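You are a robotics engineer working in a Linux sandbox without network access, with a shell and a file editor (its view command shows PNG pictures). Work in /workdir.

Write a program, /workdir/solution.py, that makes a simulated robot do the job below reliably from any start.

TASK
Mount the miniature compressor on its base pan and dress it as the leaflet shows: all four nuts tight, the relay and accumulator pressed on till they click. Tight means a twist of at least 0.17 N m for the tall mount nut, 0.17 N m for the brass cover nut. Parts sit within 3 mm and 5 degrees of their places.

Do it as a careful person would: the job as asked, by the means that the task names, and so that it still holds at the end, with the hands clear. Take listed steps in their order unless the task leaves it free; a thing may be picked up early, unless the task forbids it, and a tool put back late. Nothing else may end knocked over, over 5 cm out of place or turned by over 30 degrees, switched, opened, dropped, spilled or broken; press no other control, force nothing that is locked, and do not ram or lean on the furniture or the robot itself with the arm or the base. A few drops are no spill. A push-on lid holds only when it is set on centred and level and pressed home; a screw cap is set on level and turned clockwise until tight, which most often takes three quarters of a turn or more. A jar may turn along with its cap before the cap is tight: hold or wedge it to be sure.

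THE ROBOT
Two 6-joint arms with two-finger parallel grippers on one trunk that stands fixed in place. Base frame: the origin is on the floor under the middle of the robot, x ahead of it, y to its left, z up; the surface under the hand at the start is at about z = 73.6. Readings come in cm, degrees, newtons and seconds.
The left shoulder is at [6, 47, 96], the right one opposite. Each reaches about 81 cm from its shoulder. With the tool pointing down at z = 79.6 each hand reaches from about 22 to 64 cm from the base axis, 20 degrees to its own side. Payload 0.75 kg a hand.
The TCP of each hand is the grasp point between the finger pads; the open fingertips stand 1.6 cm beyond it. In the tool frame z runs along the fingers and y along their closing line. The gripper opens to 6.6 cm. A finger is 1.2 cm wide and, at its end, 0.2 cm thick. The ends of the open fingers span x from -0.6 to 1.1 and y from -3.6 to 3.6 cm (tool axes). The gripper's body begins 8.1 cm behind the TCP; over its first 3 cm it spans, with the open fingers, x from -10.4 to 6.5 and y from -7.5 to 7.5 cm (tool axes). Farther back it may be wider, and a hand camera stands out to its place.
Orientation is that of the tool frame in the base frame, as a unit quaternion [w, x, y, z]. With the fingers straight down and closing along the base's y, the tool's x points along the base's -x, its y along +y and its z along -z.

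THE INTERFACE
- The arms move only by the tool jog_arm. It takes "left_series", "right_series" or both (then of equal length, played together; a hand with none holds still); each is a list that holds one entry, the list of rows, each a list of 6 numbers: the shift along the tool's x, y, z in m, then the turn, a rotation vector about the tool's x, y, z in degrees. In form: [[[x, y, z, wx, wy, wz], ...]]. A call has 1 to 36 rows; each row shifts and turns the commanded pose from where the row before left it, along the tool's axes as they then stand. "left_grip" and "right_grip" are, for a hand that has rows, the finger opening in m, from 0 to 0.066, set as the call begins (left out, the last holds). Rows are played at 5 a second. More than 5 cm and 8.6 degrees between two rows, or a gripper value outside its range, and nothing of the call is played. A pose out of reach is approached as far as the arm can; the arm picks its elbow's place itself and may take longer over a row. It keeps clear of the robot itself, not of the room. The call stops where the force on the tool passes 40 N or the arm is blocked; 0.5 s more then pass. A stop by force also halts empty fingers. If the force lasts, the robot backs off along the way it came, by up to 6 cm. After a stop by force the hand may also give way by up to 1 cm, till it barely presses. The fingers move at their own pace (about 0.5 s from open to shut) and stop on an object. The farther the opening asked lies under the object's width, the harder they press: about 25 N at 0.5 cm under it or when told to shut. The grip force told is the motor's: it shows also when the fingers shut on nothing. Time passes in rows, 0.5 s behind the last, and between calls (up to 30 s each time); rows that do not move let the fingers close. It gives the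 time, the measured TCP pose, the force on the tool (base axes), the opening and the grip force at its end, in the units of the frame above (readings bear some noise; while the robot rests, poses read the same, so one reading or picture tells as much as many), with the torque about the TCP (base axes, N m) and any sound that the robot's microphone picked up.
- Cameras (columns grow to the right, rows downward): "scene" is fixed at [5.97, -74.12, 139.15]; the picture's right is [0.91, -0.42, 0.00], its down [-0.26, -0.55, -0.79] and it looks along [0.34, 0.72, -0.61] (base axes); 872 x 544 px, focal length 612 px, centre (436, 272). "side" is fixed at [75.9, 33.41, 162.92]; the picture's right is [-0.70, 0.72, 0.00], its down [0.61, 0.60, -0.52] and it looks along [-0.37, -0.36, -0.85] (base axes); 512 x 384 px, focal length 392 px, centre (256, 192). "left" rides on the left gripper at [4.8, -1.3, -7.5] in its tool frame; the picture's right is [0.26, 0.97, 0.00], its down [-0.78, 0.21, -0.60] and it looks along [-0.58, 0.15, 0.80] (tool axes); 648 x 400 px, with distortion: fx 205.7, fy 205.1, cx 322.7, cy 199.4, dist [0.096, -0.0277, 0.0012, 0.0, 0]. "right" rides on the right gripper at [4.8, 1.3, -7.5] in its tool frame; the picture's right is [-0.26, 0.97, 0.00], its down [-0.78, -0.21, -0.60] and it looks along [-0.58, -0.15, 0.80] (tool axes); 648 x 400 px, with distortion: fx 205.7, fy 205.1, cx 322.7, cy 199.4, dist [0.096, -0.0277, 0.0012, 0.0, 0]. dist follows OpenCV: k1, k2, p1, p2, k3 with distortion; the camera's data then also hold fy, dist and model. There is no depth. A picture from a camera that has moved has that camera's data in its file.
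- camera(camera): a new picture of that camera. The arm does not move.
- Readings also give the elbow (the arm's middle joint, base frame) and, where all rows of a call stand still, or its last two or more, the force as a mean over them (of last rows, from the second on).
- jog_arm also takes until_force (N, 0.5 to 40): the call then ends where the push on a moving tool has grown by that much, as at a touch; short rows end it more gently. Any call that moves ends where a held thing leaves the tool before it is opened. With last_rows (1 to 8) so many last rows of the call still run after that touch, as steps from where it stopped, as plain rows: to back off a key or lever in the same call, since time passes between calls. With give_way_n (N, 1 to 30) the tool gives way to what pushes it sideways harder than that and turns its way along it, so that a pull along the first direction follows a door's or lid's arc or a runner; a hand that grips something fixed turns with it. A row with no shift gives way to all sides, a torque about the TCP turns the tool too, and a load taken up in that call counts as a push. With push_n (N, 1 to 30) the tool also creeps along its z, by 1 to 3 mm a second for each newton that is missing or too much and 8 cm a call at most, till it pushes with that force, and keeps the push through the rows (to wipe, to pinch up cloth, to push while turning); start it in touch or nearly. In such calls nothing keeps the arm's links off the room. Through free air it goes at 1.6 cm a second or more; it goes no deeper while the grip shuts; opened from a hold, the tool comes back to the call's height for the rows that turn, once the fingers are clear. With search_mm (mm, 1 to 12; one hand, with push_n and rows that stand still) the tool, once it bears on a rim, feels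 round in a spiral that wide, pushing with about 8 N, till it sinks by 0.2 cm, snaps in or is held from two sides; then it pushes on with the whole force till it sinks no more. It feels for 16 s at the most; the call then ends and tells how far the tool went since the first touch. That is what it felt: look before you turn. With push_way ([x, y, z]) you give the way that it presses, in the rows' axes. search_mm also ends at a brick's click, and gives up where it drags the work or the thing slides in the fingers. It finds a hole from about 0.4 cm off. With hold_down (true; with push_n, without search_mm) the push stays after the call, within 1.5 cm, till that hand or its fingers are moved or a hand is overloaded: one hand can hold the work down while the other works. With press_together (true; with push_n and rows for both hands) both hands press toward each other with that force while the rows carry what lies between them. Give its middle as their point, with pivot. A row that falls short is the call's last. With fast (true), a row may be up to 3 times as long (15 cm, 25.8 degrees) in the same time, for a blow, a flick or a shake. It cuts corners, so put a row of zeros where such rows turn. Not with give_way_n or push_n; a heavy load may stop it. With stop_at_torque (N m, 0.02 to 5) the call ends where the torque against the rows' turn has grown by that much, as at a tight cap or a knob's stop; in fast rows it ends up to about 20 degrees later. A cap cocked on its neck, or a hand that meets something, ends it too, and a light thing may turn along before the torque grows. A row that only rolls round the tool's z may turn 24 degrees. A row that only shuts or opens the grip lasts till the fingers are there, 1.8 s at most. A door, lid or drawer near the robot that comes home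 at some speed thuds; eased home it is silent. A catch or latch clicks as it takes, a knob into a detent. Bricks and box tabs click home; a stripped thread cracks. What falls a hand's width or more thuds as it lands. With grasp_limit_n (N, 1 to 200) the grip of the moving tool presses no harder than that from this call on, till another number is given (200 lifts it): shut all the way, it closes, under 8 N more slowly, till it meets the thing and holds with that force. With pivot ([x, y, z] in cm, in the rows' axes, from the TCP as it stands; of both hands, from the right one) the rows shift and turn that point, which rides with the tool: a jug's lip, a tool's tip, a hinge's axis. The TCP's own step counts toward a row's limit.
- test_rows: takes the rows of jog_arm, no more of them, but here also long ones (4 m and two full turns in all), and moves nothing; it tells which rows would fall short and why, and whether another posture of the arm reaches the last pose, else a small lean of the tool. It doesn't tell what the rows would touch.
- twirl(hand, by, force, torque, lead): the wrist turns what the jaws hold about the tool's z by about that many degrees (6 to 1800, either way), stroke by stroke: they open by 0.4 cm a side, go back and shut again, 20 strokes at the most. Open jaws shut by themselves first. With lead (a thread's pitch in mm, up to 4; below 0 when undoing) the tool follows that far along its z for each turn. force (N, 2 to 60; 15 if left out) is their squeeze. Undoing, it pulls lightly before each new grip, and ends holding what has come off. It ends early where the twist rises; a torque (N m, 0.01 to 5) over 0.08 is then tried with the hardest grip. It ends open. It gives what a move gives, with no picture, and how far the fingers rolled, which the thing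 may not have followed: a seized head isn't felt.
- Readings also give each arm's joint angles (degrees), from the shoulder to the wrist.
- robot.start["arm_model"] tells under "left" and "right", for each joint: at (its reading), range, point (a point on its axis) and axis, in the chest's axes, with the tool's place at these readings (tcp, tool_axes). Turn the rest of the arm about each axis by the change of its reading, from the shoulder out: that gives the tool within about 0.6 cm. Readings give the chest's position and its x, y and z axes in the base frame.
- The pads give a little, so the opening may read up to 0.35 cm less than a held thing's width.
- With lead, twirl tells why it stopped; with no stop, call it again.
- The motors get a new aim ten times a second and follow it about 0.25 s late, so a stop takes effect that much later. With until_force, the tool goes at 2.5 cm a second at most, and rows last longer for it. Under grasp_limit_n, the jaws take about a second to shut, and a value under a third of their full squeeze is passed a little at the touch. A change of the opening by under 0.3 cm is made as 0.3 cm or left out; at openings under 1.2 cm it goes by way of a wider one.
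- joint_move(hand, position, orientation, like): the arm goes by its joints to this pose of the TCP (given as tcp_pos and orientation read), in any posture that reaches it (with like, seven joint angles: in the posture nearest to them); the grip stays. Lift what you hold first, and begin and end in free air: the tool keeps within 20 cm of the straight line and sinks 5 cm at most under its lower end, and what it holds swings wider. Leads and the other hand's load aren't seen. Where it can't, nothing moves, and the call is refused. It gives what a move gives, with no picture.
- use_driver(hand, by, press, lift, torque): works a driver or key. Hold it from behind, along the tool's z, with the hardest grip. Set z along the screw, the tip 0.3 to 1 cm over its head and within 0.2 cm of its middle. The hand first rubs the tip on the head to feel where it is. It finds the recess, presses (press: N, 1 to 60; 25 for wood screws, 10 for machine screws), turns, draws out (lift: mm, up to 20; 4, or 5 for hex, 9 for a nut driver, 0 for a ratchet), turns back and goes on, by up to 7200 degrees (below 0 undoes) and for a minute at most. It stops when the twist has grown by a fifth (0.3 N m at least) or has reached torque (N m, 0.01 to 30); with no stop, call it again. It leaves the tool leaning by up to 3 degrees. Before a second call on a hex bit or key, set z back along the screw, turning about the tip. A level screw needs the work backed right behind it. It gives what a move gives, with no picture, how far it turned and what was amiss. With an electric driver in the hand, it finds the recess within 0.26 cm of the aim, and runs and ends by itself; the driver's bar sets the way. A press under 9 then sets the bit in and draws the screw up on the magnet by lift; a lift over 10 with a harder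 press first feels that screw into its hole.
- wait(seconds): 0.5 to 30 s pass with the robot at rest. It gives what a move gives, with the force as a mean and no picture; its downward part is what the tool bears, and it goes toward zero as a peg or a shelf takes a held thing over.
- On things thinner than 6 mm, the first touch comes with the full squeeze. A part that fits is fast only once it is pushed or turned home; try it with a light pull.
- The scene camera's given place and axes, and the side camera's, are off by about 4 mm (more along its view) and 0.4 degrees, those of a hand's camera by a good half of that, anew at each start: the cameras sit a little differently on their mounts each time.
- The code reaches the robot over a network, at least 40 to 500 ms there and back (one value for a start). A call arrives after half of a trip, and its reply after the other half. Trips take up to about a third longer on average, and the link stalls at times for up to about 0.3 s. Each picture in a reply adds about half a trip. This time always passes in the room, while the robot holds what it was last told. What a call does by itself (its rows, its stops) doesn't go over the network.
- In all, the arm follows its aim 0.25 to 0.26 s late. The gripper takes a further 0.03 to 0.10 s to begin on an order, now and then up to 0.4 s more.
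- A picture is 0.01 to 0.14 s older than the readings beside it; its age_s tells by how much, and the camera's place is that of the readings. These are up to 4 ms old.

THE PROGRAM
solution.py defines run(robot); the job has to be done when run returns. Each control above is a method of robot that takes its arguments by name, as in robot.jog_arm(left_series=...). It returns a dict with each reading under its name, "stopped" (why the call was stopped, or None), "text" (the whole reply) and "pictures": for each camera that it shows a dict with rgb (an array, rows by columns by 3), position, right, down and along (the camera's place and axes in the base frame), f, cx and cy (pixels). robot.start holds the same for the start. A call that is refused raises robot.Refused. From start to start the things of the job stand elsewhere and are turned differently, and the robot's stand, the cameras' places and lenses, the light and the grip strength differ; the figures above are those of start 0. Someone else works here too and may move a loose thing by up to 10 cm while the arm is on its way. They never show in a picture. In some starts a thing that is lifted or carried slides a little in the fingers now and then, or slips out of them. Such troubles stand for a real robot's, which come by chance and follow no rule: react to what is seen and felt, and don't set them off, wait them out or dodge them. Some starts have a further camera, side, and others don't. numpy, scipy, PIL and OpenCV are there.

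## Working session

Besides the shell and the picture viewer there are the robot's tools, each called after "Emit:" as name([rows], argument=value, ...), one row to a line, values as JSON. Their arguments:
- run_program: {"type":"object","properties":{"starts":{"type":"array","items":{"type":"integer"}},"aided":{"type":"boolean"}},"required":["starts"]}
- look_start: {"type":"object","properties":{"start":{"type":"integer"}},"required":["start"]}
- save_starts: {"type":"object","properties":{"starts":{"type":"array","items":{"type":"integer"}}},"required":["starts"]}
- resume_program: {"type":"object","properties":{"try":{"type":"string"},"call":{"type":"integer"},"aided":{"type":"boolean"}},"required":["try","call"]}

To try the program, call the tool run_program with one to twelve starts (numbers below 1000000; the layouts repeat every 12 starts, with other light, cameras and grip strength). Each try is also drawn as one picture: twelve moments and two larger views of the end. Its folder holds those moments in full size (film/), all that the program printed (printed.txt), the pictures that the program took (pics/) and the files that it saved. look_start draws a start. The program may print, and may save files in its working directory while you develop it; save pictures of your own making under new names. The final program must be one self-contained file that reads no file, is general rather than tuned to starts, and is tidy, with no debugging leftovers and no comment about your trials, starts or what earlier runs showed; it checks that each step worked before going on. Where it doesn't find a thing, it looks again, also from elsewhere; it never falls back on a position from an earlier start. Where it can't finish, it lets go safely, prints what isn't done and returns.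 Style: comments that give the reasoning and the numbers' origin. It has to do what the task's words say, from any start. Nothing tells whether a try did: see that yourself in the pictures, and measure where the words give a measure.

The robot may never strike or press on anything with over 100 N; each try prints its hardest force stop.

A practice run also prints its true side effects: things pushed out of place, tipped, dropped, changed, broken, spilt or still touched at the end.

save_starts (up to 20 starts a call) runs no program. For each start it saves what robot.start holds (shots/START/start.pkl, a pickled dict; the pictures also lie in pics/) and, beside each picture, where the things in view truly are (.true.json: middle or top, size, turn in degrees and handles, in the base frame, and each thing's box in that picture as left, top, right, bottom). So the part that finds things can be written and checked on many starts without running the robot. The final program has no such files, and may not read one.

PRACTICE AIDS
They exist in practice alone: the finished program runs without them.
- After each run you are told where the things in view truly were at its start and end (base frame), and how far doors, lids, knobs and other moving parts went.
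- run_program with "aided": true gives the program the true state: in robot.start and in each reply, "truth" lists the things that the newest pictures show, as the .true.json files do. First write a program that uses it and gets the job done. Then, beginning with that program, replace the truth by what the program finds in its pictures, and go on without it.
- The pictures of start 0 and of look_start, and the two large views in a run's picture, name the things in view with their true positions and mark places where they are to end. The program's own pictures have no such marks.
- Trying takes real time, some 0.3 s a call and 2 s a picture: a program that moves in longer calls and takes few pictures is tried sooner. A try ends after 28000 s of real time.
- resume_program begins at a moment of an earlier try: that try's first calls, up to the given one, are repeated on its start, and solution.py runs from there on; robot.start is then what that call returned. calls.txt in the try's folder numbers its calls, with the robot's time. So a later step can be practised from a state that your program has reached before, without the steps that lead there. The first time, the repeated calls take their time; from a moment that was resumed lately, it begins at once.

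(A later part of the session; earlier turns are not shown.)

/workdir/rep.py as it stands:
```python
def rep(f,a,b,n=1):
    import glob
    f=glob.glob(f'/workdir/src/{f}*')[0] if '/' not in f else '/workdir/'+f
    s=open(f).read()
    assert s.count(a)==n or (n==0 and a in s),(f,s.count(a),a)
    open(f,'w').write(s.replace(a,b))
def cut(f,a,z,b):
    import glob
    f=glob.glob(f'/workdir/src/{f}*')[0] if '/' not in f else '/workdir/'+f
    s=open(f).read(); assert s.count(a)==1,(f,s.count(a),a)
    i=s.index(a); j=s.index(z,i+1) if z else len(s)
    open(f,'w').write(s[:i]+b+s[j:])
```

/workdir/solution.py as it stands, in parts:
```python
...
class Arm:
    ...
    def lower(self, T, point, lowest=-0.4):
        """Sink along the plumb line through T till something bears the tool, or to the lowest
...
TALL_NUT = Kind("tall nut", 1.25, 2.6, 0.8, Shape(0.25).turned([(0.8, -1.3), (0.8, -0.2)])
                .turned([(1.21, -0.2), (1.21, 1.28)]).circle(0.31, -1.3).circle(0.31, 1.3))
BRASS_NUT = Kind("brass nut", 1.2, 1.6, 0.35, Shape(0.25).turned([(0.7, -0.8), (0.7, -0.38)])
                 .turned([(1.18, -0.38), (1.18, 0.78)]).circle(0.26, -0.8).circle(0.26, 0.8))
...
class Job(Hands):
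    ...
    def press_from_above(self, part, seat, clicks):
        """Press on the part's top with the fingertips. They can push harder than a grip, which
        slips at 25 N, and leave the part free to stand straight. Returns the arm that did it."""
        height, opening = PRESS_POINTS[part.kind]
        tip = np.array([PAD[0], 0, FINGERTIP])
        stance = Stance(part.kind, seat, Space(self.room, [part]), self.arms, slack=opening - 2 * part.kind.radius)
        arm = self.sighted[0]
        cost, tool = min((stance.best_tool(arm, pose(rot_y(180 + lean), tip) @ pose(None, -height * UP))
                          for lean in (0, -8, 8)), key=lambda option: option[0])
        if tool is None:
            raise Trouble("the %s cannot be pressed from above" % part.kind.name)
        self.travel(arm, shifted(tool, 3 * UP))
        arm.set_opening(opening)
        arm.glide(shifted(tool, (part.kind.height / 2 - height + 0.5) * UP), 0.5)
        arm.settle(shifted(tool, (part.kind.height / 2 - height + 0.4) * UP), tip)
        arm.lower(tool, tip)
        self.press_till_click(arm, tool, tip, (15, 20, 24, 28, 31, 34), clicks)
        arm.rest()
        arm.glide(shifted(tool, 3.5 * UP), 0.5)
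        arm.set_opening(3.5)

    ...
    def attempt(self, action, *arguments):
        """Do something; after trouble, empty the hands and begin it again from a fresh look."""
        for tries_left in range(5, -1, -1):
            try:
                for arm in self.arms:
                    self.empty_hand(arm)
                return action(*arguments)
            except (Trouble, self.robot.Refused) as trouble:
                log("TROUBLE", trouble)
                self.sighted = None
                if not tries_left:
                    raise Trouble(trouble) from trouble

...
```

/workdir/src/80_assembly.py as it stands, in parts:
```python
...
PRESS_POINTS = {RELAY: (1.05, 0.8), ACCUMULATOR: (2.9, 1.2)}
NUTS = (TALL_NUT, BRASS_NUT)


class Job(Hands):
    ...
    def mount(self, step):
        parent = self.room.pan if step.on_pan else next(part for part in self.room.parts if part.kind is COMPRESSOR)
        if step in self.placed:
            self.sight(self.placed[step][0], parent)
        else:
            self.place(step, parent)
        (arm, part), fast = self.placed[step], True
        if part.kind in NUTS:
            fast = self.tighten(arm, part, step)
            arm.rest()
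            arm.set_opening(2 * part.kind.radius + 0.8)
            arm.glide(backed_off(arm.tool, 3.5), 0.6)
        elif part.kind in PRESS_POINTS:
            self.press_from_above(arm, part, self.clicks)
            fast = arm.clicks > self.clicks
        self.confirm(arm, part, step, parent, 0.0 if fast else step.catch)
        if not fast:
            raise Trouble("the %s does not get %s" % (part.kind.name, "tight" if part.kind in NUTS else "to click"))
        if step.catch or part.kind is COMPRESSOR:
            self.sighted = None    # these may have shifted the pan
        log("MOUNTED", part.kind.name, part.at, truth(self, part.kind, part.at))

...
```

```bash
cd /workdir && cat src/60_room.py src/65_finding.py dev/devlib.py dev/main.py; cat lg
```

```text
# ---------------------------------------------------------------------------------------------
# What is known of the room, and where a hand has space in it.
# ---------------------------------------------------------------------------------------------

# The front of the beam on which the arms stand, as test_rows shows it, with 1 cm to spare.
BEAM = np.array(slab([18.7], np.arange(-54, 54.1, 1.2), (75, 78, 81, 84.5)) + slab([16], np.arange(-54, 54.1, 2), [84.5]))


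class Room:
    def __init__(self):
        self.board, self.pan, self.parts = None, None, []
        self.clutter = np.zeros((0, 3))    # points on the leaflet and on whatever else stands around
        self.workplace = None              # the pose at which the pan is to be worked on

    def things(self, without=()):
        return [thing for thing in (self.board, self.pan, *self.parts) if thing and thing not in without]

    def loose(self, kind=None):
        return [part for part in self.parts if not part.parent and kind in (None, part.kind)]

    def move(self, thing, T):
        """Note a thing's new pose, and with it that of all that is mounted on it."""
        for part in self.parts:
            if part.parent is thing:
                self.move(part, T @ inverse(thing.T) @ part.T)
        thing.T = T

    def leeway(self, points, workplace):
        """How far points lie outside the pan's way to a workplace, with 1 cm to spare for its
        swerving and 3 cm round the workplace, where the unit would be in the gripper's way."""
        gaps = []
        for share in np.linspace(0, 1, 9):
            own = apply(inverse(between(self.pan.T, workplace, share)), points)[..., :2]
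            gaps.append(np.linalg.norm(np.maximum(np.abs(own) - PAN_HALF, 0), axis=-1) - (3 if share == 1 else 1))
        return np.min(gaps, axis=0)

    def ground(self, points):
        """The height under these points of the pan's floor, the board or the table."""
        own = apply(inverse(self.board.T), points)
        above = -BOARD_THICKNESS * (np.abs(own[..., :2]) > BOARD_HALF).any(-1)
        in_pan = (np.abs(apply(inverse(self.pan.T), points)[..., :2]) < PAN_HALF).all(-1)
        return np.asarray(points)[..., 2] - own[..., 2] + np.where(in_pan, PAN_FLOOR, above)

    def taken(self, point, margin):
        """Whether a known thing fills the place."""
        return (np.linalg.norm((self.clutter - point)[:, :2], axis=1).min(initial=9) < 1.2
                or any((solid.faces @ [*apply(inverse(thing.T), point), 1]).max() < margin
                       for thing in self.things() for solid in thing.shape.solids))

    def sights(self, views, thing, centre=None, radius=None):
        centre = thing.at if centre is None else centre
        radius = radius or np.linalg.norm(thing.shape.skin, axis=1).max()
        return [Sight(view, centre, radius, self.things([thing])) for view in views]


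class Space:
    """The free space for a hand, as the room stands now."""

    def __init__(self, room, without=()):
        self.room = room
        self.points = np.vstack([BEAM, room.clutter] + [apply(thing.T, thing.shape.skin) for thing in room.things(without)])

    def gaps(self, T, solids):
        """For each solid, given in the tool frame, its distance from everything."""
        own = apply(inverse(T), self.points)
        own = own[(np.abs(own - [-2, 0, -6]) < [16, 13, 20]).all(1)]
        faces, firsts = stacked(solids)
        gaps = np.maximum.reduceat(faces[:, :3] @ own.T + faces[:, 3:], firsts).min(1, initial=20)
        corners = apply(T, np.vstack([solid.corners for solid in solids]))
        firsts = np.cumsum([0] + [len(solid.corners) for solid in solids[:-1]])
        return np.minimum(gaps, np.minimum.reduceat(corners[:, 2] - self.room.ground(corners), firsts))

    def clearance(self, T, opening, load=()):
        """The hand's least distance from everything. Its body is known less well than its
        fingers, and is given 3 mm more."""
        gaps = self.gaps(T, [*gripper(opening), *load])
        gaps[2:6] -= 0.3
        return gaps.min()


def strain(arm, T):
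    """How awkward a tool pose is for an arm: 0 well inside the joints' ranges, infinite out of
    reach. A nearly straight wrist is avoided too, since the forearm spins there."""
    q = arm.joints_for(T)
    if q is None or q[4] < 18:
        return math.inf
    slack = np.minimum(q - np.maximum(JOINT_LOW, [-180] * 4 + [18, -180]), JOINT_HIGH - q)
    return float((np.clip(1 - slack / 20, 0, 1) ** 2).sum()) + 0.3 * (q[5] / 170) ** 2 + (q[3] / 120) ** 2


def opening_for(kind, hold, slack=1.4):
    return min(FULLY_OPEN, kind.width(hold) + slack)


def backed_off(tool, distance):
    """The tool drawn back along its fingers and a little upward."""
    return shifted(tool, distance * unit(UP - 2 * tool[:3, 2]))


class Stance:
    """A pose of a part, with the best tool pose and its cost for each arm and each hold. The
    tool must also reach the pose that is rise cm higher, and have room to back off."""

    def __init__(self, kind, T, space, arms, rise=2.0, most_lean=56, slack=1.4, extra_cost=lambda arm, tool: 0):
        if len(kind.spins) > 1 and abs(T[2, 2]) < 0.99:
            level = unit(np.cross(UP, T[:3, 2]))
            T = pose(np.column_stack([np.cross(level, T[:3, 2]), level, T[:3, 2]]), T[:3, 3])
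        self.kind, self.T, self.space, self.arms = kind, T, space, arms
        self.rise, self.most_lean, self.slack, self.extra_cost = rise, most_lean, slack, extra_cost

    def best_tool(self, arm, hold, leniency=0.0):
        """(cost, tool pose) for one way of holding the part. A part that is already in the hand
        is never held quite as planned, so the tool may then lean by leniency degrees more."""
        options = []
        for tool in self.T @ np.array(self.kind.spins) @ inverse(hold):
            lean = math.degrees(math.acos(max(-1.0, min(1.0, -tool[2, 2]))))
            # The fingers close nearly level, or one of them would meet the ground first.
            if lean <= self.most_lean + leniency and abs(tool[2, 1]) < 0.45:
                cost = strain(arm, tool)
                if cost < math.inf:
                    cost = max(cost, strain(arm, shifted(tool, self.rise * UP))) + self.extra_cost(arm, tool)
                    options.append((cost + (lean / 50) ** 2 + 2 * abs(tool[2, 1]), tool))
        best, opening = (math.inf, None), opening_for(self.kind, hold, self.slack)
        for cost, tool in sorted(options, key=lambda option: option[0]):
            if cost >= best[0]:
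                break
            gap = self.space.clearance(tool, opening)
            cost += 8 * max(0.0, 0.4 - gap) if gap > (-0.2 if leniency else 0.05) else math.inf
            if cost < best[0] and self.space.clearance(backed_off(tool, 0.6 * self.kind.standoff), opening) > min(gap, 0) - 0.1:
                best = cost, tool
        return best

    def costs(self):
        return np.array([[self.best_tool(arm, hold)[0] for hold in self.kind.holds] for arm in self.arms])


def cheapest_route(start, goals, stops):
    """The first leg (arm, hold, stance) of the cheapest way from start to one of the goals,
    setting the part down and taking it anew at any of the stops. None if there is none."""
    def leg(a, b):
        costs = a.costs + b.costs
        arm, hold = np.unravel_index(costs.argmin(), costs.shape)
        return 1.5 + costs.min(), (a.arms[arm], a.kind.holds[hold], b)

    to_go = dict.fromkeys(goals, 0.0)
    for _ in range(3):
        for stop in stops:
            if stop not in goals:
                to_go[stop] = min(leg(stop, other)[0] + rest for other, rest in to_go.items())
    cost, first = min(((leg(start, other)[0] + rest, leg(start, other)[1]) for other, rest in to_go.items()),
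                      key=lambda option: option[0], default=(math.inf, None))
    return first if cost < math.inf else None


# ---------------------------------------------------------------------------------------------
# Finding the kit in calibrated views.
# ---------------------------------------------------------------------------------------------

def plane_grid(T, half_x, half_y, step):
    """Points in the xy plane of T, as an array with x along its rows and y along its columns."""
    x, y = np.meshgrid(np.arange(-half_x, half_x + step / 2, step), np.arange(-half_y, half_y + step / 2, step))
    return apply(T, np.dstack([x, y, 0 * x]))


def seen_colours(view, points):
    """The colours that a view has at a grid of points; NaN where it does not show them."""
    uv = view.project(points).astype(np.float32)
    shown = cv2.remap(view.free_mask(), uv, None, cv2.INTER_NEAREST)
    return np.where(shown[..., None], view.colours(uv), np.float32("nan"))


def middle_layer(layers):
    """The median over the layers that are not NaN."""
    layers = np.sort(layers, axis=0)
    return np.take_along_axis(layers, (~np.isnan(layers)).sum(0, keepdims=True) // 2, axis=0)[0]


def find_rectangle(views, T, half_area, half, yaws):
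    """The pose, in the xy plane of T, of a rectangle that stands out in the same way on all its
    sides. The median of all views laid on that plane is a picture from straight above."""
    step = 0.4
    points = plane_grid(T, *half_area, step)
    picture = np.log(middle_layer([seen_colours(view, points) for view in views]) + 10)
    picture -= 0.7 * picture.mean(2, keepdims=True)    # shadows change brightness more than hue
    size, sides = picture.shape[1::-1], np.round(np.divide(half, step)).astype(int)
    found = []
    for yaw in yaws:
        turn = cv2.getRotationMatrix2D((size[0] / 2, size[1] / 2), yaw, 1)
        turned = cv2.warpAffine(picture, turn, size, borderValue=[math.nan] * 3)
        steps = []
        for axis, along in ((1, 0), (0, 1)):
            slope = cv2.GaussianBlur(np.nan_to_num(np.gradient(turned, axis=axis)), (0, 0), 1)
            slope /= np.linalg.norm(slope, axis=2, keepdims=True) + 0.03
            slope = ndimage.uniform_filter1d(slope, 2 * sides[axis], axis=along, mode="constant")
            steps += [side * np.roll(slope, side * sides[along], axis) for side in (-1, 1)]
        agreeing = (np.array(steps) * unit(sum(steps))).sum(3)
        score = agreeing.mean(0) + agreeing.min(0)
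        row, column = np.unravel_index(score.argmax(), score.shape)
        middle = cv2.invertAffineTransform(turn) @ [column, row, 1] * step - half_area
        found.append((score.max(), T @ pose(rot_z(yaw), [*middle, 0])))
    return max(found, key=lambda option: option[0])[1]


def find_board(views, spots):
    """The kit board. Most spots at table height lie on the kit, about 1.3 cm above the board."""
    heights = spots[(spots[:, 2] > 55) & (spots[:, 2] < 90), 2]
    height = heights[(np.abs(heights - heights[:, None]) < 1.5).sum(0).argmax()] - 1.3
    T = find_rectangle(views, pose(None, [52, 0, height]), (44, 66), BOARD_HALF, np.arange(-36, 37, 1.5))
    sights = [Sight(view, None, None, []) for view in views]
    fits = [Fit(BOARD, shifted(T, rise * UP), sights).search((1.2, 1.2, 0), 0.3).refine([1, 1, 1, 0.3, 0.3, 2], 0.5)
            .refine([1, 1, 1, 0.3, 0.3, 2], 0.25) for rise in (-1.2, -0.3, 0.6)]
    fit = max(fits, key=lambda fit: fit.support)
    log("board", height, fit.T[:3, 3], heading(fit.T[:3, 0]), fit.T[:3, 2] * 57, *[f.support for f in fits])
    if fit.support < 0.4:
        raise Trouble("the kit board was not found")
    return Thing(BOARD, fit.T)


def find_pan(room, views):
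    """The base pan, by the nearly square patch of bright floor that its coil leaves free."""
    T = find_rectangle(views, room.board.T @ pose(None, PAN_RIM * UP), (28, 40), (9.2, 10), range(-90, 90, 3))
    sights = [Sight(view, None, None, []) for view in views]
    fits = [Fit(PAN, T @ pose(rot_z(yaw)) @ pose(None, [0, 1.5, -PAN_RIM]), sights).search((1.2, 1.2, 0), 0.3)
            .refine(SLIDING, 0.4).refine(SLIDING, 0.2) for yaw in (0, 90, 180, 270)]
    fit = max(fits, key=lambda fit: fit.support)
    log("pan", apply(inverse(room.board.T), fit.T[:3, 3]), heading(fit.T[:3, 0]), *[f.support for f in fits])
    if fit.support < 0.4:
        raise Trouble("the base pan was not found")
    return Thing(PAN, fit.T)


def find_blobs(room, views):
    """(place, tint) of whatever differs from its surroundings on all sides, on and round the
    board, the clearest first. A tint is brightness, redness and blueness against the board's."""
    step, layers = 0.3, []
    points = plane_grid(room.board.T, *(BOARD_HALF + 15), step)[:, 30:]    # the table ends 5 cm before the board
    bare = np.abs(room.ground(points) - points[..., 2]) < 0.1
    points[..., 2] = ndimage.gaussian_filter(room.ground(points), 3) + 1.1
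    for view in views:
        layer = np.log(seen_colours(view, points) + 8)
        sample = layer[bare & ~np.isnan(layer[..., 0])]
        if len(sample) > 1500:
            layers.append(layer - np.percentile(sample, 60, axis=0).astype(np.float32))
    red, green, blue = cv2.split(cv2.GaussianBlur(np.nan_to_num(middle_layer(layers)), (0, 0), 0.7))
    tints = np.dstack([(red + green + blue) / 3, red - green, blue - green])
    middles = cv2.medianBlur(tints, 5)
    found = []
    for radii in (range(3, 8), range(6, 14)):
        contrast = np.min([np.max([np.linalg.norm((np.roll(tints, np.round(r * way[:2]).astype(int), (0, 1)) - middles)
                                                  * np.float32([1, 2.5, 2.5]), axis=2) for r in radii], axis=0)
                           for way in ring(1, 0, 12)], axis=0)
        contrast = cv2.GaussianBlur(contrast, (0, 0), radii[0] / 2)
        peaks = np.argwhere((contrast == ndimage.maximum_filter(contrast, 7)) & (contrast > 0.04))
        found += [(contrast[i, j], points[i, j], middles[i, j]) for i, j in peaks]
    blobs = []
    for _, place, tint in sorted(found, key=lambda blob: -blob[0]):
        if all(norm(place - other) > 1.2 for other, _ in blobs):
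            blobs.append((place, tint))
    return blobs


# For each kind: how many the kit has, its usual tint, and how far the tint strays with the light.
KIT = {COMPRESSOR: (1, (-1.3, 0.03, 0.04), (1.1, 0.35, 0.2)),
       BUSH: (3, (-0.7, 0.71, -0.09), (0.6, 0.3, 0.2)),
       RELAY: (1, (-0.5, -0.35, 0.57), (0.6, 0.3, 0.25)),
       BRASS_NUT: (1, (-0.35, 0.08, -0.5), (0.8, 0.2, 0.4)),
       ACCUMULATOR: (1, (-1.2, -0.05, 0.11), (0.8, 0.12, 0.12)),
       MOUNT: (3, (-1.3, -0.04, 0.11), (0.8, 0.12, 0.12)),
       TALL_NUT: (3, (-0.4, -0.05, 0.03), (0.8, 0.1, 0.16)),
       COVER: (1, (-0.6, -0.05, 0.09), (0.9, 0.1, 0.14)),
       PROTECTOR: (1, (-0.1, -0.01, 0.0), (0.6, 0.08, 0.12))}


def rests(room, kind, place, reach, yaw_step):
    """The ways in which a part may rest near a place: on an end, on its side, or tipped over the
    board's edge."""
    board, poses, flips = room.board.T, [], (0,) if kind.rubber else (0, 180)
    around = room.ground(place + ring(reach + 0.3, 0))
    for level in [around.mean()] if np.ptp(around) < 0.4 else [around.min(), around.max()]:
        under = pose(board[:3, :3], [*place[:2], level])
        poses += [under @ pose(rot_x(flip), -kind.foot) for flip in flips]
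        poses += [under @ pose(rot_z(yaw) @ rot_y(90), kind.radius * UP) for yaw in range(0, 360, yaw_step)]
    own = apply(inverse(board), place)
    for axis in np.flatnonzero(np.abs(np.abs(own[:2]) - BOARD_HALF - kind.radius / 2) < kind.radius / 2 + reach):
        tilt = math.asin(BOARD_THICKNESS / (1.45 * kind.radius))
        R = board[:3, :3] @ rot(np.cross(UP, np.eye(3)[axis]) * math.copysign(math.degrees(tilt), own[axis]))
        rise = kind.radius * math.sin(tilt) - kind.foot[2] * math.cos(tilt) - BOARD_THICKNESS - own[2]
        poses += [pose(R @ rot_x(flip), place + rise * UP) for flip in flips]
    return poses


def fit_part(room, kind, place, reach, sights):
    """The best fit of a part, however it rests, within reach of a place."""
    def refined(fits):
        fits = sorted(fits, key=lambda fit: -fit.gain)[:4]
        return max((fit.refine(LOOSE, 0.2) for fit in fits), key=lambda fit: fit.gain)

    best = refined(Fit(kind.shape, T, sights).search((reach, reach, 0), max(0.18, reach / 6))
                   for T in rests(room, kind, place, reach, 24))
    if not kind.rubber:
        best = refined(Fit(kind.shape, best.T @ pose(rot_x(flip)), sights).search((0.1, 0.1, 0.6), 0.1, best.T[:3, :3])
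                       for flip in (0, 180))
    return best.refine(LOOSE, 0.15)


def fit_compressor(core):
    """How the compressor is turned: the feet tell it but for thirds of a turn, the socket which."""
    fit = max((Fit(COMPRESSOR.shape, core.T @ pose(rot_z(yaw)), core.sights[:5]).search((0, 0, 0), 0.4)
               for yaw in range(0, 360, 5)), key=lambda fit: fit.gain)
    return max((Fit(COMPRESSOR.shape, fit.T @ pose(rot_z(yaw)), core.sights).refine([0.3, 0.3, 0.3, 2, 2, 4], 0.3)
                for yaw in (0, 120, 240)), key=lambda fit: fit.gain)


def nearest_sights(room, kind, place, views, part=None):
    """The nearest views that would show a part at a place."""
    sights = room.sights(sorted(views, key=lambda view: norm(view.eye - place))[:13], part, place, 2 * kind.radius + 2)
    return [sight for sight in sights if sight.shows(place + ring(kind.radius, 0.5, 6)).sum() >= 4][:6]


def recognise(room, kind, place, views):
    """The best fit of a kind of part near a blob. A quick search comes first and rules most
    blobs out."""
    sights = nearest_sights(room, kind, place, views)
    reach, shape = 1.3 * kind.radius, CORE if kind is COMPRESSOR else kind.shape
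    poses = [T for T in rests(room, kind, place, reach, 72) if T[2, 2] > (0.8 if kind.radius > 2 else -0.5)]
    fit = max((Fit(shape, T, sights[:3]).search((reach, reach, 0), max(0.28, reach / 8)) for T in poses),
              key=lambda fit: fit.gain)
    fit = Fit(shape, fit.T, sights).refine(LOOSE, 0.35)
    if fit.support < 0.22:
        return fit
    return fit_compressor(fit) if kind is COMPRESSOR else fit_part(room, kind, fit.T[:3, 3], 0.7, sights)


def find_parts(room, views, refuted=()):
    """Add to the room the parts of the kit that it lacks. A clear fit is taken at once, a faint
    one only if no blob gives a better one and a closer look has not yet refuted it."""
    blobs = find_blobs(room, views)
    for kind, (count, usual, stray) in KIT.items():
        faint = []

        def lacking():
            return count - sum(part.kind is kind for part in room.parts)

        def add(fit):
            if lacking() and not room.taken(apply(fit.T, kind.middle), 0.4):
                room.parts.append(Thing(kind.shape, fit.T, kind))
                log("found", kind.name, apply(inverse(room.board.T), fit.T[:3, 3]), angle(fit.T[:3, 2], UP), fit.gain, fit.support, len(fit.sights), "tried", len(faint), max([0.0] + [f.support for f in faint if norm(f.T[:3, 3] - fit.T[:3, 3]) > 2]))

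        for place, tint in blobs:
            if lacking() and (np.abs(tint - usual) < stray).all() and not room.taken(place, 0.2):
                fit = recognise(room, kind, place, views)
                if fit.support > 0.5 and fit.gain > 20 and len(fit.sights) >= 4:
                    add(fit)
                elif len(fit.sights) >= 2:
                    faint.append(fit)
        for fit in sorted(faint, key=lambda fit: -fit.gain):
            if fit.support > (0.15 if refuted else 0.25) and all(norm(fit.T[:3, 3] - place) > 1.5 for place in refuted):
                add(fit)


def find_clutter(room, spots):
    """Points on what stands round the board: clusters of spots, and the whole sheet of the
    leaflet, taken as the plane that holds the most spots behind the board."""
    own = apply(inverse(room.board.T), spots)
    own = own[(own[:, 2] > 0.5) & (np.abs(own) < [70, 80, 45]).all(1) & (np.abs(own[:, :2]) > BOARD_HALF + [5, 8]).any(1)
              & (own[:, 0] > -BOARD_HALF[0])]
    points = [own[spatial.cKDTree(own).query(own, 3)[0][:, 2] < 3]]
    behind, sheet = own[(own[:, 0] > BOARD_HALF[0]) & (np.abs(own[:, 1]) < BOARD_HALF[1])], []
    for a, b, c in np.random.default_rng(0).choice(behind, (200, 3)) if len(behind) else []:
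        normal = unit(np.cross(b - a, c - a))
        near = behind[np.abs((behind - a) @ normal) < 0.5]
        if abs(normal[0]) > 0.5 and len(near) > len(sheet):
            sheet = near
    if len(sheet) >= 12:
        normal = np.linalg.svd(sheet - sheet.mean(0), full_matrices=False)[2][2]
        level = unit(np.cross(UP, normal))
        frame = pose(np.column_stack([level, np.cross(normal, level), normal]), sheet.mean(0))
        low, high = np.percentile(apply(inverse(frame), sheet), [1, 99], axis=0)
        # The print ends up to 4 cm short of the sheet's edges.
        points.append(plane_grid(frame @ pose(None, (low + high) / 2), *((high - low)[:2] / 2 + 4), 1.5).reshape(-1, 3))
        log("leaflet", len(sheet), len(behind), len(points[0]), normal, points[1].min(0), points[1].max(0))
    return apply(room.board.T, np.vstack(points))


import pickle, time, os, sys
np.set_printoptions(suppress=True, precision=2, linewidth=200)
def dump_views(views, name='views.pkl', **extra):
    out = []
    for v in views:
        out.append(dict(hand=v.arm.hand, told=v.told, opening=v.opening, png=cv2.imencode('.png', v.rgb)[1], focal=v.focal, centre=v.centre, dist=v.dist, mount=v.arm.mount, errors=v.arm.errors))
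    pickle.dump(dict(views=out, **extra), open(name, 'wb'))
def load_views(name):
    D = pickle.load(open(name, 'rb')); arms = {}; views = []
    for d in D['views']:
        h = d['hand']
        if h not in arms:
            a = arms[h] = Arm.__new__(Arm); a.hand = h; a.chain = Chain(h, [6, -47 * MIRROR[h], 96]); a.mount = d['mount']; a.set_errors(d['errors'])
        arms[h].opening = d['opening']
        views.append(View(arms[h], dict(rgb=cv2.imdecode(d['png'], 1), f=d['focal'][0], fy=d['focal'][1], cx=d['centre'][0] + .5, cy=d['centre'][1] + .5, dist=d['dist']), d['told']))
    return [arms[h] for h in HANDS if h in arms], views, D
LOG = None
def log(*a):
    s = ' '.join(f'{x:.2f}' if isinstance(x, (float, np.floating)) else str(x) for x in a)
    if LOG: LOG.write(s + '\n'); LOG.flush()
    else: print(s)
def overlay(fit, size=240, radius=None, centre=None, raw=False):
    ims=[]
    c = fit.T[:3,3] if centre is None else apply(fit.T, centre)
    radius = radius or 1.3*np.linalg.norm(np.vstack([s.corners for s in fit.shape.solids]), axis=1).max()
    for s in fit.sights:
        v=s.view; d=c-v.eye; z=unit(d); x=unit(np.cross(z,UP+[1e-3,0,0])); y=np.cross(z,x)
        a=np.linspace(-radius,radius,size); X,Y=np.meshgrid(a,a)
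        im=cv2.remap(v.rgb,v.project(c+X[...,None]*x+Y[...,None]*y).astype(np.float32),None,cv2.INTER_CUBIC)[...,::-1]
        im=(255*(im/255.)**0.75).astype(np.uint8).copy()
        o=Outline(s,fit.shape,fit.T)
        if o.count and not raw:
            g,cl=o.nearest_edges(0.02); r=o.points-v.eye; r=r/(r@z)[:,None]*norm(d)
            for p,ok in zip(r,(cl>0.3)&(abs(g)<0.02+0.7*o.pixel)):
                cv2.circle(im,(int((p@x/radius+1)/2*(size-1)*16),int((p@y/radius+1)/2*(size-1)*16)),14,(0,255,0) if ok else (255,0,255),-1,cv2.LINE_AA,4)
        ims.append(im)
    return ims
class Logged:
    """Wraps the robot: counts and logs calls."""
    def __init__(self, robot, n=0): self._r=robot; self.start=robot.start; self.Refused=robot.Refused; self.n=n; self.last=robot.start
    def __getstate__(self): return dict(n=self.n)
    def __setstate__(self, s): self.n=s['n']
    def __getattr__(self, name):
        if name.startswith('_'): raise AttributeError(name)
        def call(**kw):
            try: r=getattr(self._r,name)(**kw)
            except self._r.Refused as e: log('   REFUSED',name,str(e)[:300]); raise
            self.n+=1
            if name!='camera':
                self.last=r
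                hs=[kw['hand']] if 'hand' in kw else [h for h in HANDS if h+'_series' in kw]
                extra=[l for l in r['text'].split('\n') if l and not l.startswith(('left_','right_','clock','chest'))]
                for h in hs: log('     #',self.n,name,h[0],len(kw.get(h+'_series',[[]])[0]),{k:v for k,v in kw.items() if k not in(h+'_series','hand','position','orientation','like')} or '',r['clock'],r[h+'_tcp_pos'],'F',r[h+'_force'],'w',r[h+'_gripper_width'],r[h+'_grip_force'],r['stopped'] or '',' | '.join(extra)[:400])
            return r
        return call
SNAPS=[0]
def snap(fit):
    SNAPS[0]+=1; os.makedirs('snap',exist_ok=True)
    big=fit.shape is COMPRESSOR.shape
    ims=overlay(fit,360 if big or fit.shape is PAN else 200,10 if big else None,[0,0,4] if big else None)
    if ims: cv2.imwrite(f'snap/{SNAPS[0]:03d}.jpg',np.hstack(ims[:4]))
    return f'snap{SNAPS[0]}'
class _P(pickle.Pickler):
    def persistent_id(self,o):
        if isinstance(o,type) and globals().get(o.__name__) is o: return o.__name__
        if type(o) is Kind: return next(k for k,v in globals().items() if v is o)
        if type(o) is Shape: return next((k if v is o else k+'.shape' for k,v in globals().items() if v is o or (type(v) is Kind and v.shape is o)),None)
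class _U(pickle.Unpickler):
    def persistent_load(self,k): return eval(k)
def checkpoint(job,name):
    _P(open(f'ck_{job.robot.n}.pkl','wb')).dump(job); log('CHECKPOINT',name,job.robot.n,'cpu',time.process_time())
def restore(path,robot=None):
    job=_U(open(path,'rb')).load()
    if robot: job.robot.__init__(robot,job.robot.n)
    return job
TNAMES={'tall nut':'mount nut','rubber mount':'rubber mount','red bush':'bush','relay':'relay','brass nut':'brass','protector':'protector','cover':'terminal','compressor':'miniature','accumulator':'accum','base pan':'base pan'}
def truth(J,kind,p):
    t=[t for t in getattr(J.robot,'last',{}).get('truth',[]) if TNAMES[kind.name] in t['name']]
    if not t: return ''
    t=min(t,key=lambda t:norm(np.array(t['centre'])-p)); return f"TRUE {t['handles'][0] if 'handles' in t else t['centre']} y{t['yaw']:.0f} t{t['tilt']}"
KEEP=True
def keep(J,part,views):
    if KEEP:
        import io
        b=io.BytesIO(); _P(b).dump((J.room,part)); os.makedirs('close',exist_ok=True); dump_views(views,f'close/{SNAPS[0]:03d}.pkl',room=b.getvalue(),truth=J.robot.last.get('truth'))
    return ''
def run(robot):
    global LOG; LOG=open('log.txt','w')
    import traceback
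    if RESUME: job=restore('/workdir/runs/'+RESUME,robot)
    else: job=Job(Logged(robot)); job.next=0
    todo=[('explore',),('bring_pan_near',)]+[('mount',s) for s in STEPS]
    try:
        while job.next<min(UPTO,len(todo)):
            t=todo[job.next]
            if job.next not in SKIP: job.attempt(getattr(job,t[0]),*t[1:])
            job.next+=1
            checkpoint(job,str(job.next))
        print('DONE',job.robot.n,job.robot.last['clock'],time.process_time())
    except Trouble as t: print('GAVE UP',job.next,t); log('GAVE UP',t)
    except Exception: print(traceback.format_exc()[-600:]); log(traceback.format_exc()); return
    job.attempt(job.withdraw)
#!/bin/bash
# lg RUN [from] [to]: the log without clutter
sed -e 's/[a-z]* joints allow[^]]*\]//' -e 's/^     #/#/' -e 's/jog_arm/j/' -e 's/\(\.[0-9][0-9][0-9]\)[0-9]*/\1/g' -e 's/  */ /g' /workdir/runs/$1/log.txt | awk -v a=${2:-0} -v b=${3:-99999} '/^# /{n=$2} n>=a&&n<=b'
```

```bash
cd /workdir && python3 - <<'E'
from rep import *
rep('80',"arm.lower(tool, tip)\n","arm.lower(tool, tip, -0.5)\n")
rep('80',"""            self.press_from_above(arm, part, self.clicks)
""","""            if arm.clicks == self.clicks:
                self.press_from_above(arm, part, self.clicks)
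""")
rep('80',"range(5, -1, -1)","range(TRIES - 1, -1, -1)")
rep('80',"NUTS = (TALL_NUT, BRASS_NUT)\n","NUTS = (TALL_NUT, BRASS_NUT)\nTRIES = 6            # how often a step is begun before the job is given up\n")
E
sed -i 's/^def run(robot):/TRIES=3\ndef run(robot):/' dev/main.py; ./mk; tail -22 solution.py | head -5; df -h /workdir | tail -1
```

```text
    if KEEP:
        import io
        b=io.BytesIO(); _P(b).dump((J.room,part)); os.makedirs('close',exist_ok=True); dump_views(views,f'close/{SNAPS[0]:03d}.pkl',room=b.getvalue(),truth=J.robot.last.get('truth'))
    return ''
UPTO=99; RESUME=''; SKIP=[]
/dev/vda        252G  2.9G   79G   4% /
```

Emit:
run_program(starts=[7,9,0,1], aided=true)

```text
start 7: the program ran to its end; ended at 1610 s after 734 calls; force stops 0; side effects: none; picture: runs/028_start7/film.png
truly, at the start (base frame, cm): miniature compressor middle [41.6, -39.4, 81.3], turned -96.0 degrees; black rubber mount middle [42.7, 4.0, 76.4], turned 0.0 degrees; red rubber bush middle [50.5, 14.3, 76.3], turned -109.0 degrees; black rubber mount middle [48.6, 23.5, 76.0], turned -47.0 degrees; red rubber bush middle [43.5, 18.9, 76.3], turned 150.0 degrees; black rubber mount middle [35.4, 6.4, 76.0], turned -133.0 degrees; red rubber bush middle [56.0, 2.6, 76.3], turned -103.0 degrees; overload protector middle [22.6, -36.1, 75.6], turned 17.0 degrees; round terminal cover middle [22.8, -44.9, 76.6], turned 163.0 degrees; tall mount nut middle [59.7, 16.0, 76.8], turned -11.0 degrees; tall mount nut middle [40.4, 13.7, 76.8], turned -144.0 degrees; tall mount nut middle [67.7, 13.4, 76.8], turned -30.0 degrees; suction accumulator middle [26.8, -16.0, 76.1], turned 177.0 degrees; blue start relay middle [47.8, 5.7, 76.5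], turned 105.0 degrees; brass cover nut middle [31.4, -7.6, 75.4], turned 174.0 degrees; beige kit board middle [46.0, -14.2, 75.7], turned -104.0 degrees
truly, at the end (base frame, cm): miniature compressor middle [50.1, -15.3, 84.3], turned -104.0 degrees; black rubber mount middle [55.7, -16.7, 77.6], turned -60.0 degrees; red rubber bush middle [46.8, -8.0, 79.6], turned 128.0 degrees; black rubber mount middle [43.7, -20.1, 77.6], turned 146.0 degrees; red rubber bush middle [43.7, -20.1, 79.6], turned 106.0 degrees; black rubber mount middle [46.9, -8.0, 77.6], turned 135.0 degrees; red rubber bush middle [55.8, -16.7, 79.6], turned 179.0 degrees; overload protector middle [22.6, -36.1, 75.6], turned 17.0 degrees; round terminal cover middle [22.7, -44.9, 76.6], turned 163.0 degrees; tall mount nut middle [46.8, -8.0, 82.3], turned 91.0 degrees; tall mount nut middle [55.8, -16.7, 81.7], turned -18.0 degrees; tall mount nut middle [67.7, 13.5, 76.8], turned -30.0 degrees; suction accumulator middle [26.8, -16.0, 76.1], turned 177.0 degrees; blue start relay middle [47.8, 5.7, 76.5], turned 105.0 degrees; brass cover nut middle [31.4, -7.6, 75.4], turned 174.0 degrees; folded work shirt middle [34.7, -70.5, 77.5], turned -103.0 degrees
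GAVE UP 10 no place from which to look

start 9: the program crashed; ended at 2073 s after 1080 calls; force stops 4, the hardest at 56 N; side effects: overload protector is still touched; mini compressor is still touched; picture: runs/028_start9/film.png
truly, at the start (base frame, cm): miniature compressor middle [50.7, -22.5, 81.5], turned 97.0 degrees; black rubber mount middle [28.0, 20.8, 76.6], turned 111.0 degrees; red rubber bush middle [30.7, 14.3, 76.5], turned 41.0 degrees; black rubber mount middle [24.0, 36.5, 76.3], turned 179.0 degrees; red rubber bush middle [47.0, 37.1, 76.5], turned 11.0 degrees; black rubber mount middle [29.5, 32.9, 76.6], turned -90.0 degrees; red rubber bush middle [44.6, 28.8, 76.5], turned -155.0 degrees; overload protector middle [39.1, -14.2, 76.7], turned -145.0 degrees; round terminal cover middle [38.5, -29.9, 77.2], turned -161.0 degrees; tall mount nut middle [51.8, 32.3, 77.0], turned 178.0 degrees; tall mount nut middle [52.6, 20.7, 77.0], turned 29.0 degrees; tall mount nut middle [49.9, 26.8, 77.0], turned 9.0 degrees; suction accumulator middle [33.0, -20.5, 77.3], turned 85.0 degrees; blue start relay middle [34.6, 18.0, 76.7], turned 139.0 degrees; brass cover nut middle [29.8, -0.6, 76.5], turned -137.0 degrees; beige kit board middle [43.2, 2.3, 75.9], turned -82.0 degrees
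truly, at the end (base frame, cm): miniature compressor middle [39.1, -3.6, 84.5], turned -85.0 degrees; black rubber mount middle [45.0, -3.3, 77.8], turned -162.0 degrees; red rubber bush middle [44.9, -3.2, 79.8], turned 121.0 degrees; black rubber mount middle [34.7, -10.3, 77.8], turned -7.0 degrees; red rubber bush middle [34.7, -10.4, 79.8], turned -85.0 degrees; black rubber mount middle [33.7, 2.0, 77.8], turned 161.0 degrees; red rubber bush middle [33.6, 2.0, 79.8], turned 123.0 degrees; overload protector middle [39.9, -8.0, 85.6], turned -51.0 degrees; round terminal cover middle [38.4, -30.0, 77.2], turned -161.0 degrees; tall mount nut middle [34.7, -10.4, 81.9], turned -103.0 degrees; tall mount nut middle [44.9, -3.2, 81.9], turned 63.0 degrees; tall mount nut middle [33.6, 2.0, 81.9], turned 102.0 degrees; suction accumulator middle [32.7, -4.2, 85.2], turned 116.0 degrees; blue start relay middle [34.5, 17.9, 76.7], turned 139.0 degrees; brass cover nut middle [48.0, -30.4, 76.5], turned -155.0 degrees; base pan middle [38.6, -2.3, 78.6], turned -85.0 degrees
GAVE UP 13 the right hand was stopped on its way
Traceback (most recent call last):
  File "solution.py", line 2146, in attempt
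    self.empty_hand(arm)
    ~~~~~~~~~~~~~~~^^^^^
  File "solution.py", line 1713, in empty_hand
    return self.set_down(arm, min(costs, key=costs.get))
           ~~~~~~~~~~~~~^^^^^^^^^^^^^^^^^^^^^^^^^^^^^^^^
  File "solution.py", line 1634, in set_down
    self.travel(arm, shifted(tool, 2.0 * UP))
    ~~~~~~~~~~~^^^^^^^^^^^^^^^^^^^^^^^^^^^^^^
  File "solution.py", line 1441, in travel
    self.go(arm, self.way_to(arm, np.clip(arm.joints_for(T, strict=False), JOINT_LOW - 4, JOINT_HIGH + 3)))
    ~~~~~~~^^^^^^^^^^^^^^^^^^^^^^^^^^^^^^^^^^^^^^^^^^^^^^^^^^^^^^^^^^^^^^^^^^^^^^^^^^^^^^^^^^^^^^^^^^^^^^^^
  File "solution.py", line 1433, in go
    raise Trouble("the %s hand was stopped on its way" % arm.hand)
<run_path>.Trouble: the right hand was stopped on its way

The above exception was the direct cause of the following exception:

Traceback (most recent call last):
  File "solution.py", line 2278, in run
    job.attempt(job.withdraw)
    ~~~~~~~~~~~^^^^^^^^^^^^^^
  File "solution.py", line 2152, in attempt
    raise Trouble(trouble) from trouble
<run_path>.Trouble: the right hand was stopped on its way

start 0: the program ran to its end; ended at 1866 s after 926 calls; force stops 0; side effects: none; picture: runs/028_start0/film.png
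truly, at the start (base frame, cm): miniature compressor middle [51.1, -28.5, 80.3], turned -88.0 degrees; black rubber mount middle [30.2, 25.6, 75.4], turned -34.0 degrees; red rubber bush middle [43.9, 14.4, 75.3], turned 11.0 degrees; black rubber mount middle [58.2, 29.5, 75.4], turned -3.0 degrees; red rubber bush middle [49.7, 14.7, 75.3], turned 34.0 degrees; black rubber mount middle [52.3, 26.2, 75.4], turned -98.0 degrees; red rubber bush middle [30.9, 3.9, 75.3], turned -71.0 degrees; overload protector middle [42.5, -41.7, 74.4], turned -10.0 degrees; round terminal cover middle [32.5, -15.8, 76.0], turned -72.0 degrees; tall mount nut middle [36.7, 18.6, 75.8], turned -179.0 degrees; tall mount nut middle [41.9, 33.1, 74.9], turned 16.0 degrees; tall mount nut middle [60.7, 22.0, 74.8], turned -89.0 degrees; suction accumulator middle [34.0, -39.7, 76.1], turned 59.0 degrees; blue start relay middle [58.1, 14.9, 75.5], turned -127.0 degrees; brass cover nut middle [29.5, -26.8, 74.7], turned 106.0 degrees; beige kit board middle [45.0, -4.2, 74.7], turned -88.0 degrees
truly, at the end (base frame, cm): miniature compressor middle [43.0, -8.4, 83.3], turned -91.0 degrees; black rubber mount middle [38.1, -2.1, 76.6], turned -167.0 degrees; red rubber bush middle [48.9, -8.5, 78.6], turned 26.0 degrees; black rubber mount middle [37.9, -14.5, 76.6], turned -105.0 degrees; red rubber bush middle [38.2, -2.0, 78.6], turned -12.0 degrees; black rubber mount middle [48.8, -8.4, 76.6], turned 149.0 degrees; red rubber bush middle [37.9, -14.5, 78.6], turned -20.0 degrees; overload protector middle [42.5, -41.7, 74.4], turned -10.0 degrees; round terminal cover middle [56.6, -35.5, 76.0], turned -112.0 degrees; tall mount nut middle [48.8, -8.5, 81.2], turned -1.0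 degrees; tall mount nut middle [41.9, 33.1, 74.9], turned 16.0 degrees; tall mount nut middle [44.7, -34.3, 75.8], turned -117.0 degrees; suction accumulator middle [34.1, -39.6, 76.1], turned 48.0 degrees; blue start relay middle [58.0, 14.8, 75.5], turned -127.0 degrees; brass cover nut middle [29.5, -26.8, 74.7], turned 106.0 degrees; folded work shirt middle [49.6, -61.5, 76.5], turned -87.0 degrees
GAVE UP 9 the tall nut does not go into its seat

start 1: the program ran to its end; ended at 2250 s after 1115 calls; force stops 0; side effects: none; picture: runs/028_start1/film.png
truly, at the start (base frame, cm): miniature compressor middle [66.5, -24.5, 80.7], turned -79.0 degrees; black rubber mount middle [56.8, 25.2, 75.8], turned -173.0 degrees; red rubber bush middle [39.7, 26.7, 75.7], turned 148.0 degrees; black rubber mount middle [57.5, 16.5, 75.8], turned 96.0 degrees; red rubber bush middle [48.1, 33.0, 75.7], turned -131.0 degrees; black rubber mount middle [63.8, 18.4, 75.8], turned -166.0 degrees; red rubber bush middle [65.3, 24.5, 75.7], turned 41.0 degrees; overload protector middle [43.1, -25.0, 75.0], turned 82.0 degrees; round terminal cover middle [50.4, -35.8, 76.4], turned 159.0 degrees; tall mount nut middle [53.4, 35.7, 75.3], turned -14.0 degrees; tall mount nut middle [64.1, 32.9, 76.2], turned -28.0 degrees; tall mount nut middle [49.4, 20.8, 76.2], turned 90.0 degrees; suction accumulator middle [44.8, -7.0, 76.5], turned 0.0 degrees; blue start relay middle [36.8, 16.2, 75.0], turned 117.0 degrees; brass cover nut middle [41.8, -15.6, 74.8], turned -165.0 degrees; beige kit board middle [56.7, -1.5, 75.1], turned -79.0 degrees
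truly, at the end (base frame, cm): miniature compressor middle [61.2, -17.3, 80.7], turned -79.0 degrees; black rubber mount middle [50.8, 11.9, 77.0], turned -177.0 degrees; red rubber bush middle [45.4, 40.7, 74.8], turned 162.0 degrees; black rubber mount middle [39.1, 7.6, 77.0], turned 65.0 degrees; red rubber bush middle [48.0, 33.2, 75.7], turned -131.0 degrees; black rubber mount middle [41.3, 19.9, 77.0], turned -174.0 degrees; red rubber bush middle [65.2, 24.7, 75.7], turned 41.0 degrees; overload protector middle [43.1, -25.0, 75.0], turned 82.0 degrees; round terminal cover middle [50.3, -35.6, 76.4], turned 159.0 degrees; tall mount nut middle [53.4, 35.7, 75.3], turned -14.0 degrees; tall mount nut middle [61.1, 25.0, 76.2], turned 0.0 degrees; tall mount nut middle [38.5, 37.9, 75.3], turned 86.0 degrees; suction accumulator middle [54.2, -27.8, 76.5], turned 101.0 degrees; blue start relay middle [50.7, 46.2, 75.0], turned 107.0 degrees; brass cover nut middle [41.8, -15.6, 74.8], turned -165.0 degrees; short return bend middle [61.8, 54.2, 76.7], turned -79.0 degrees
GAVE UP 5 the compressor does not get nearer to its place
```

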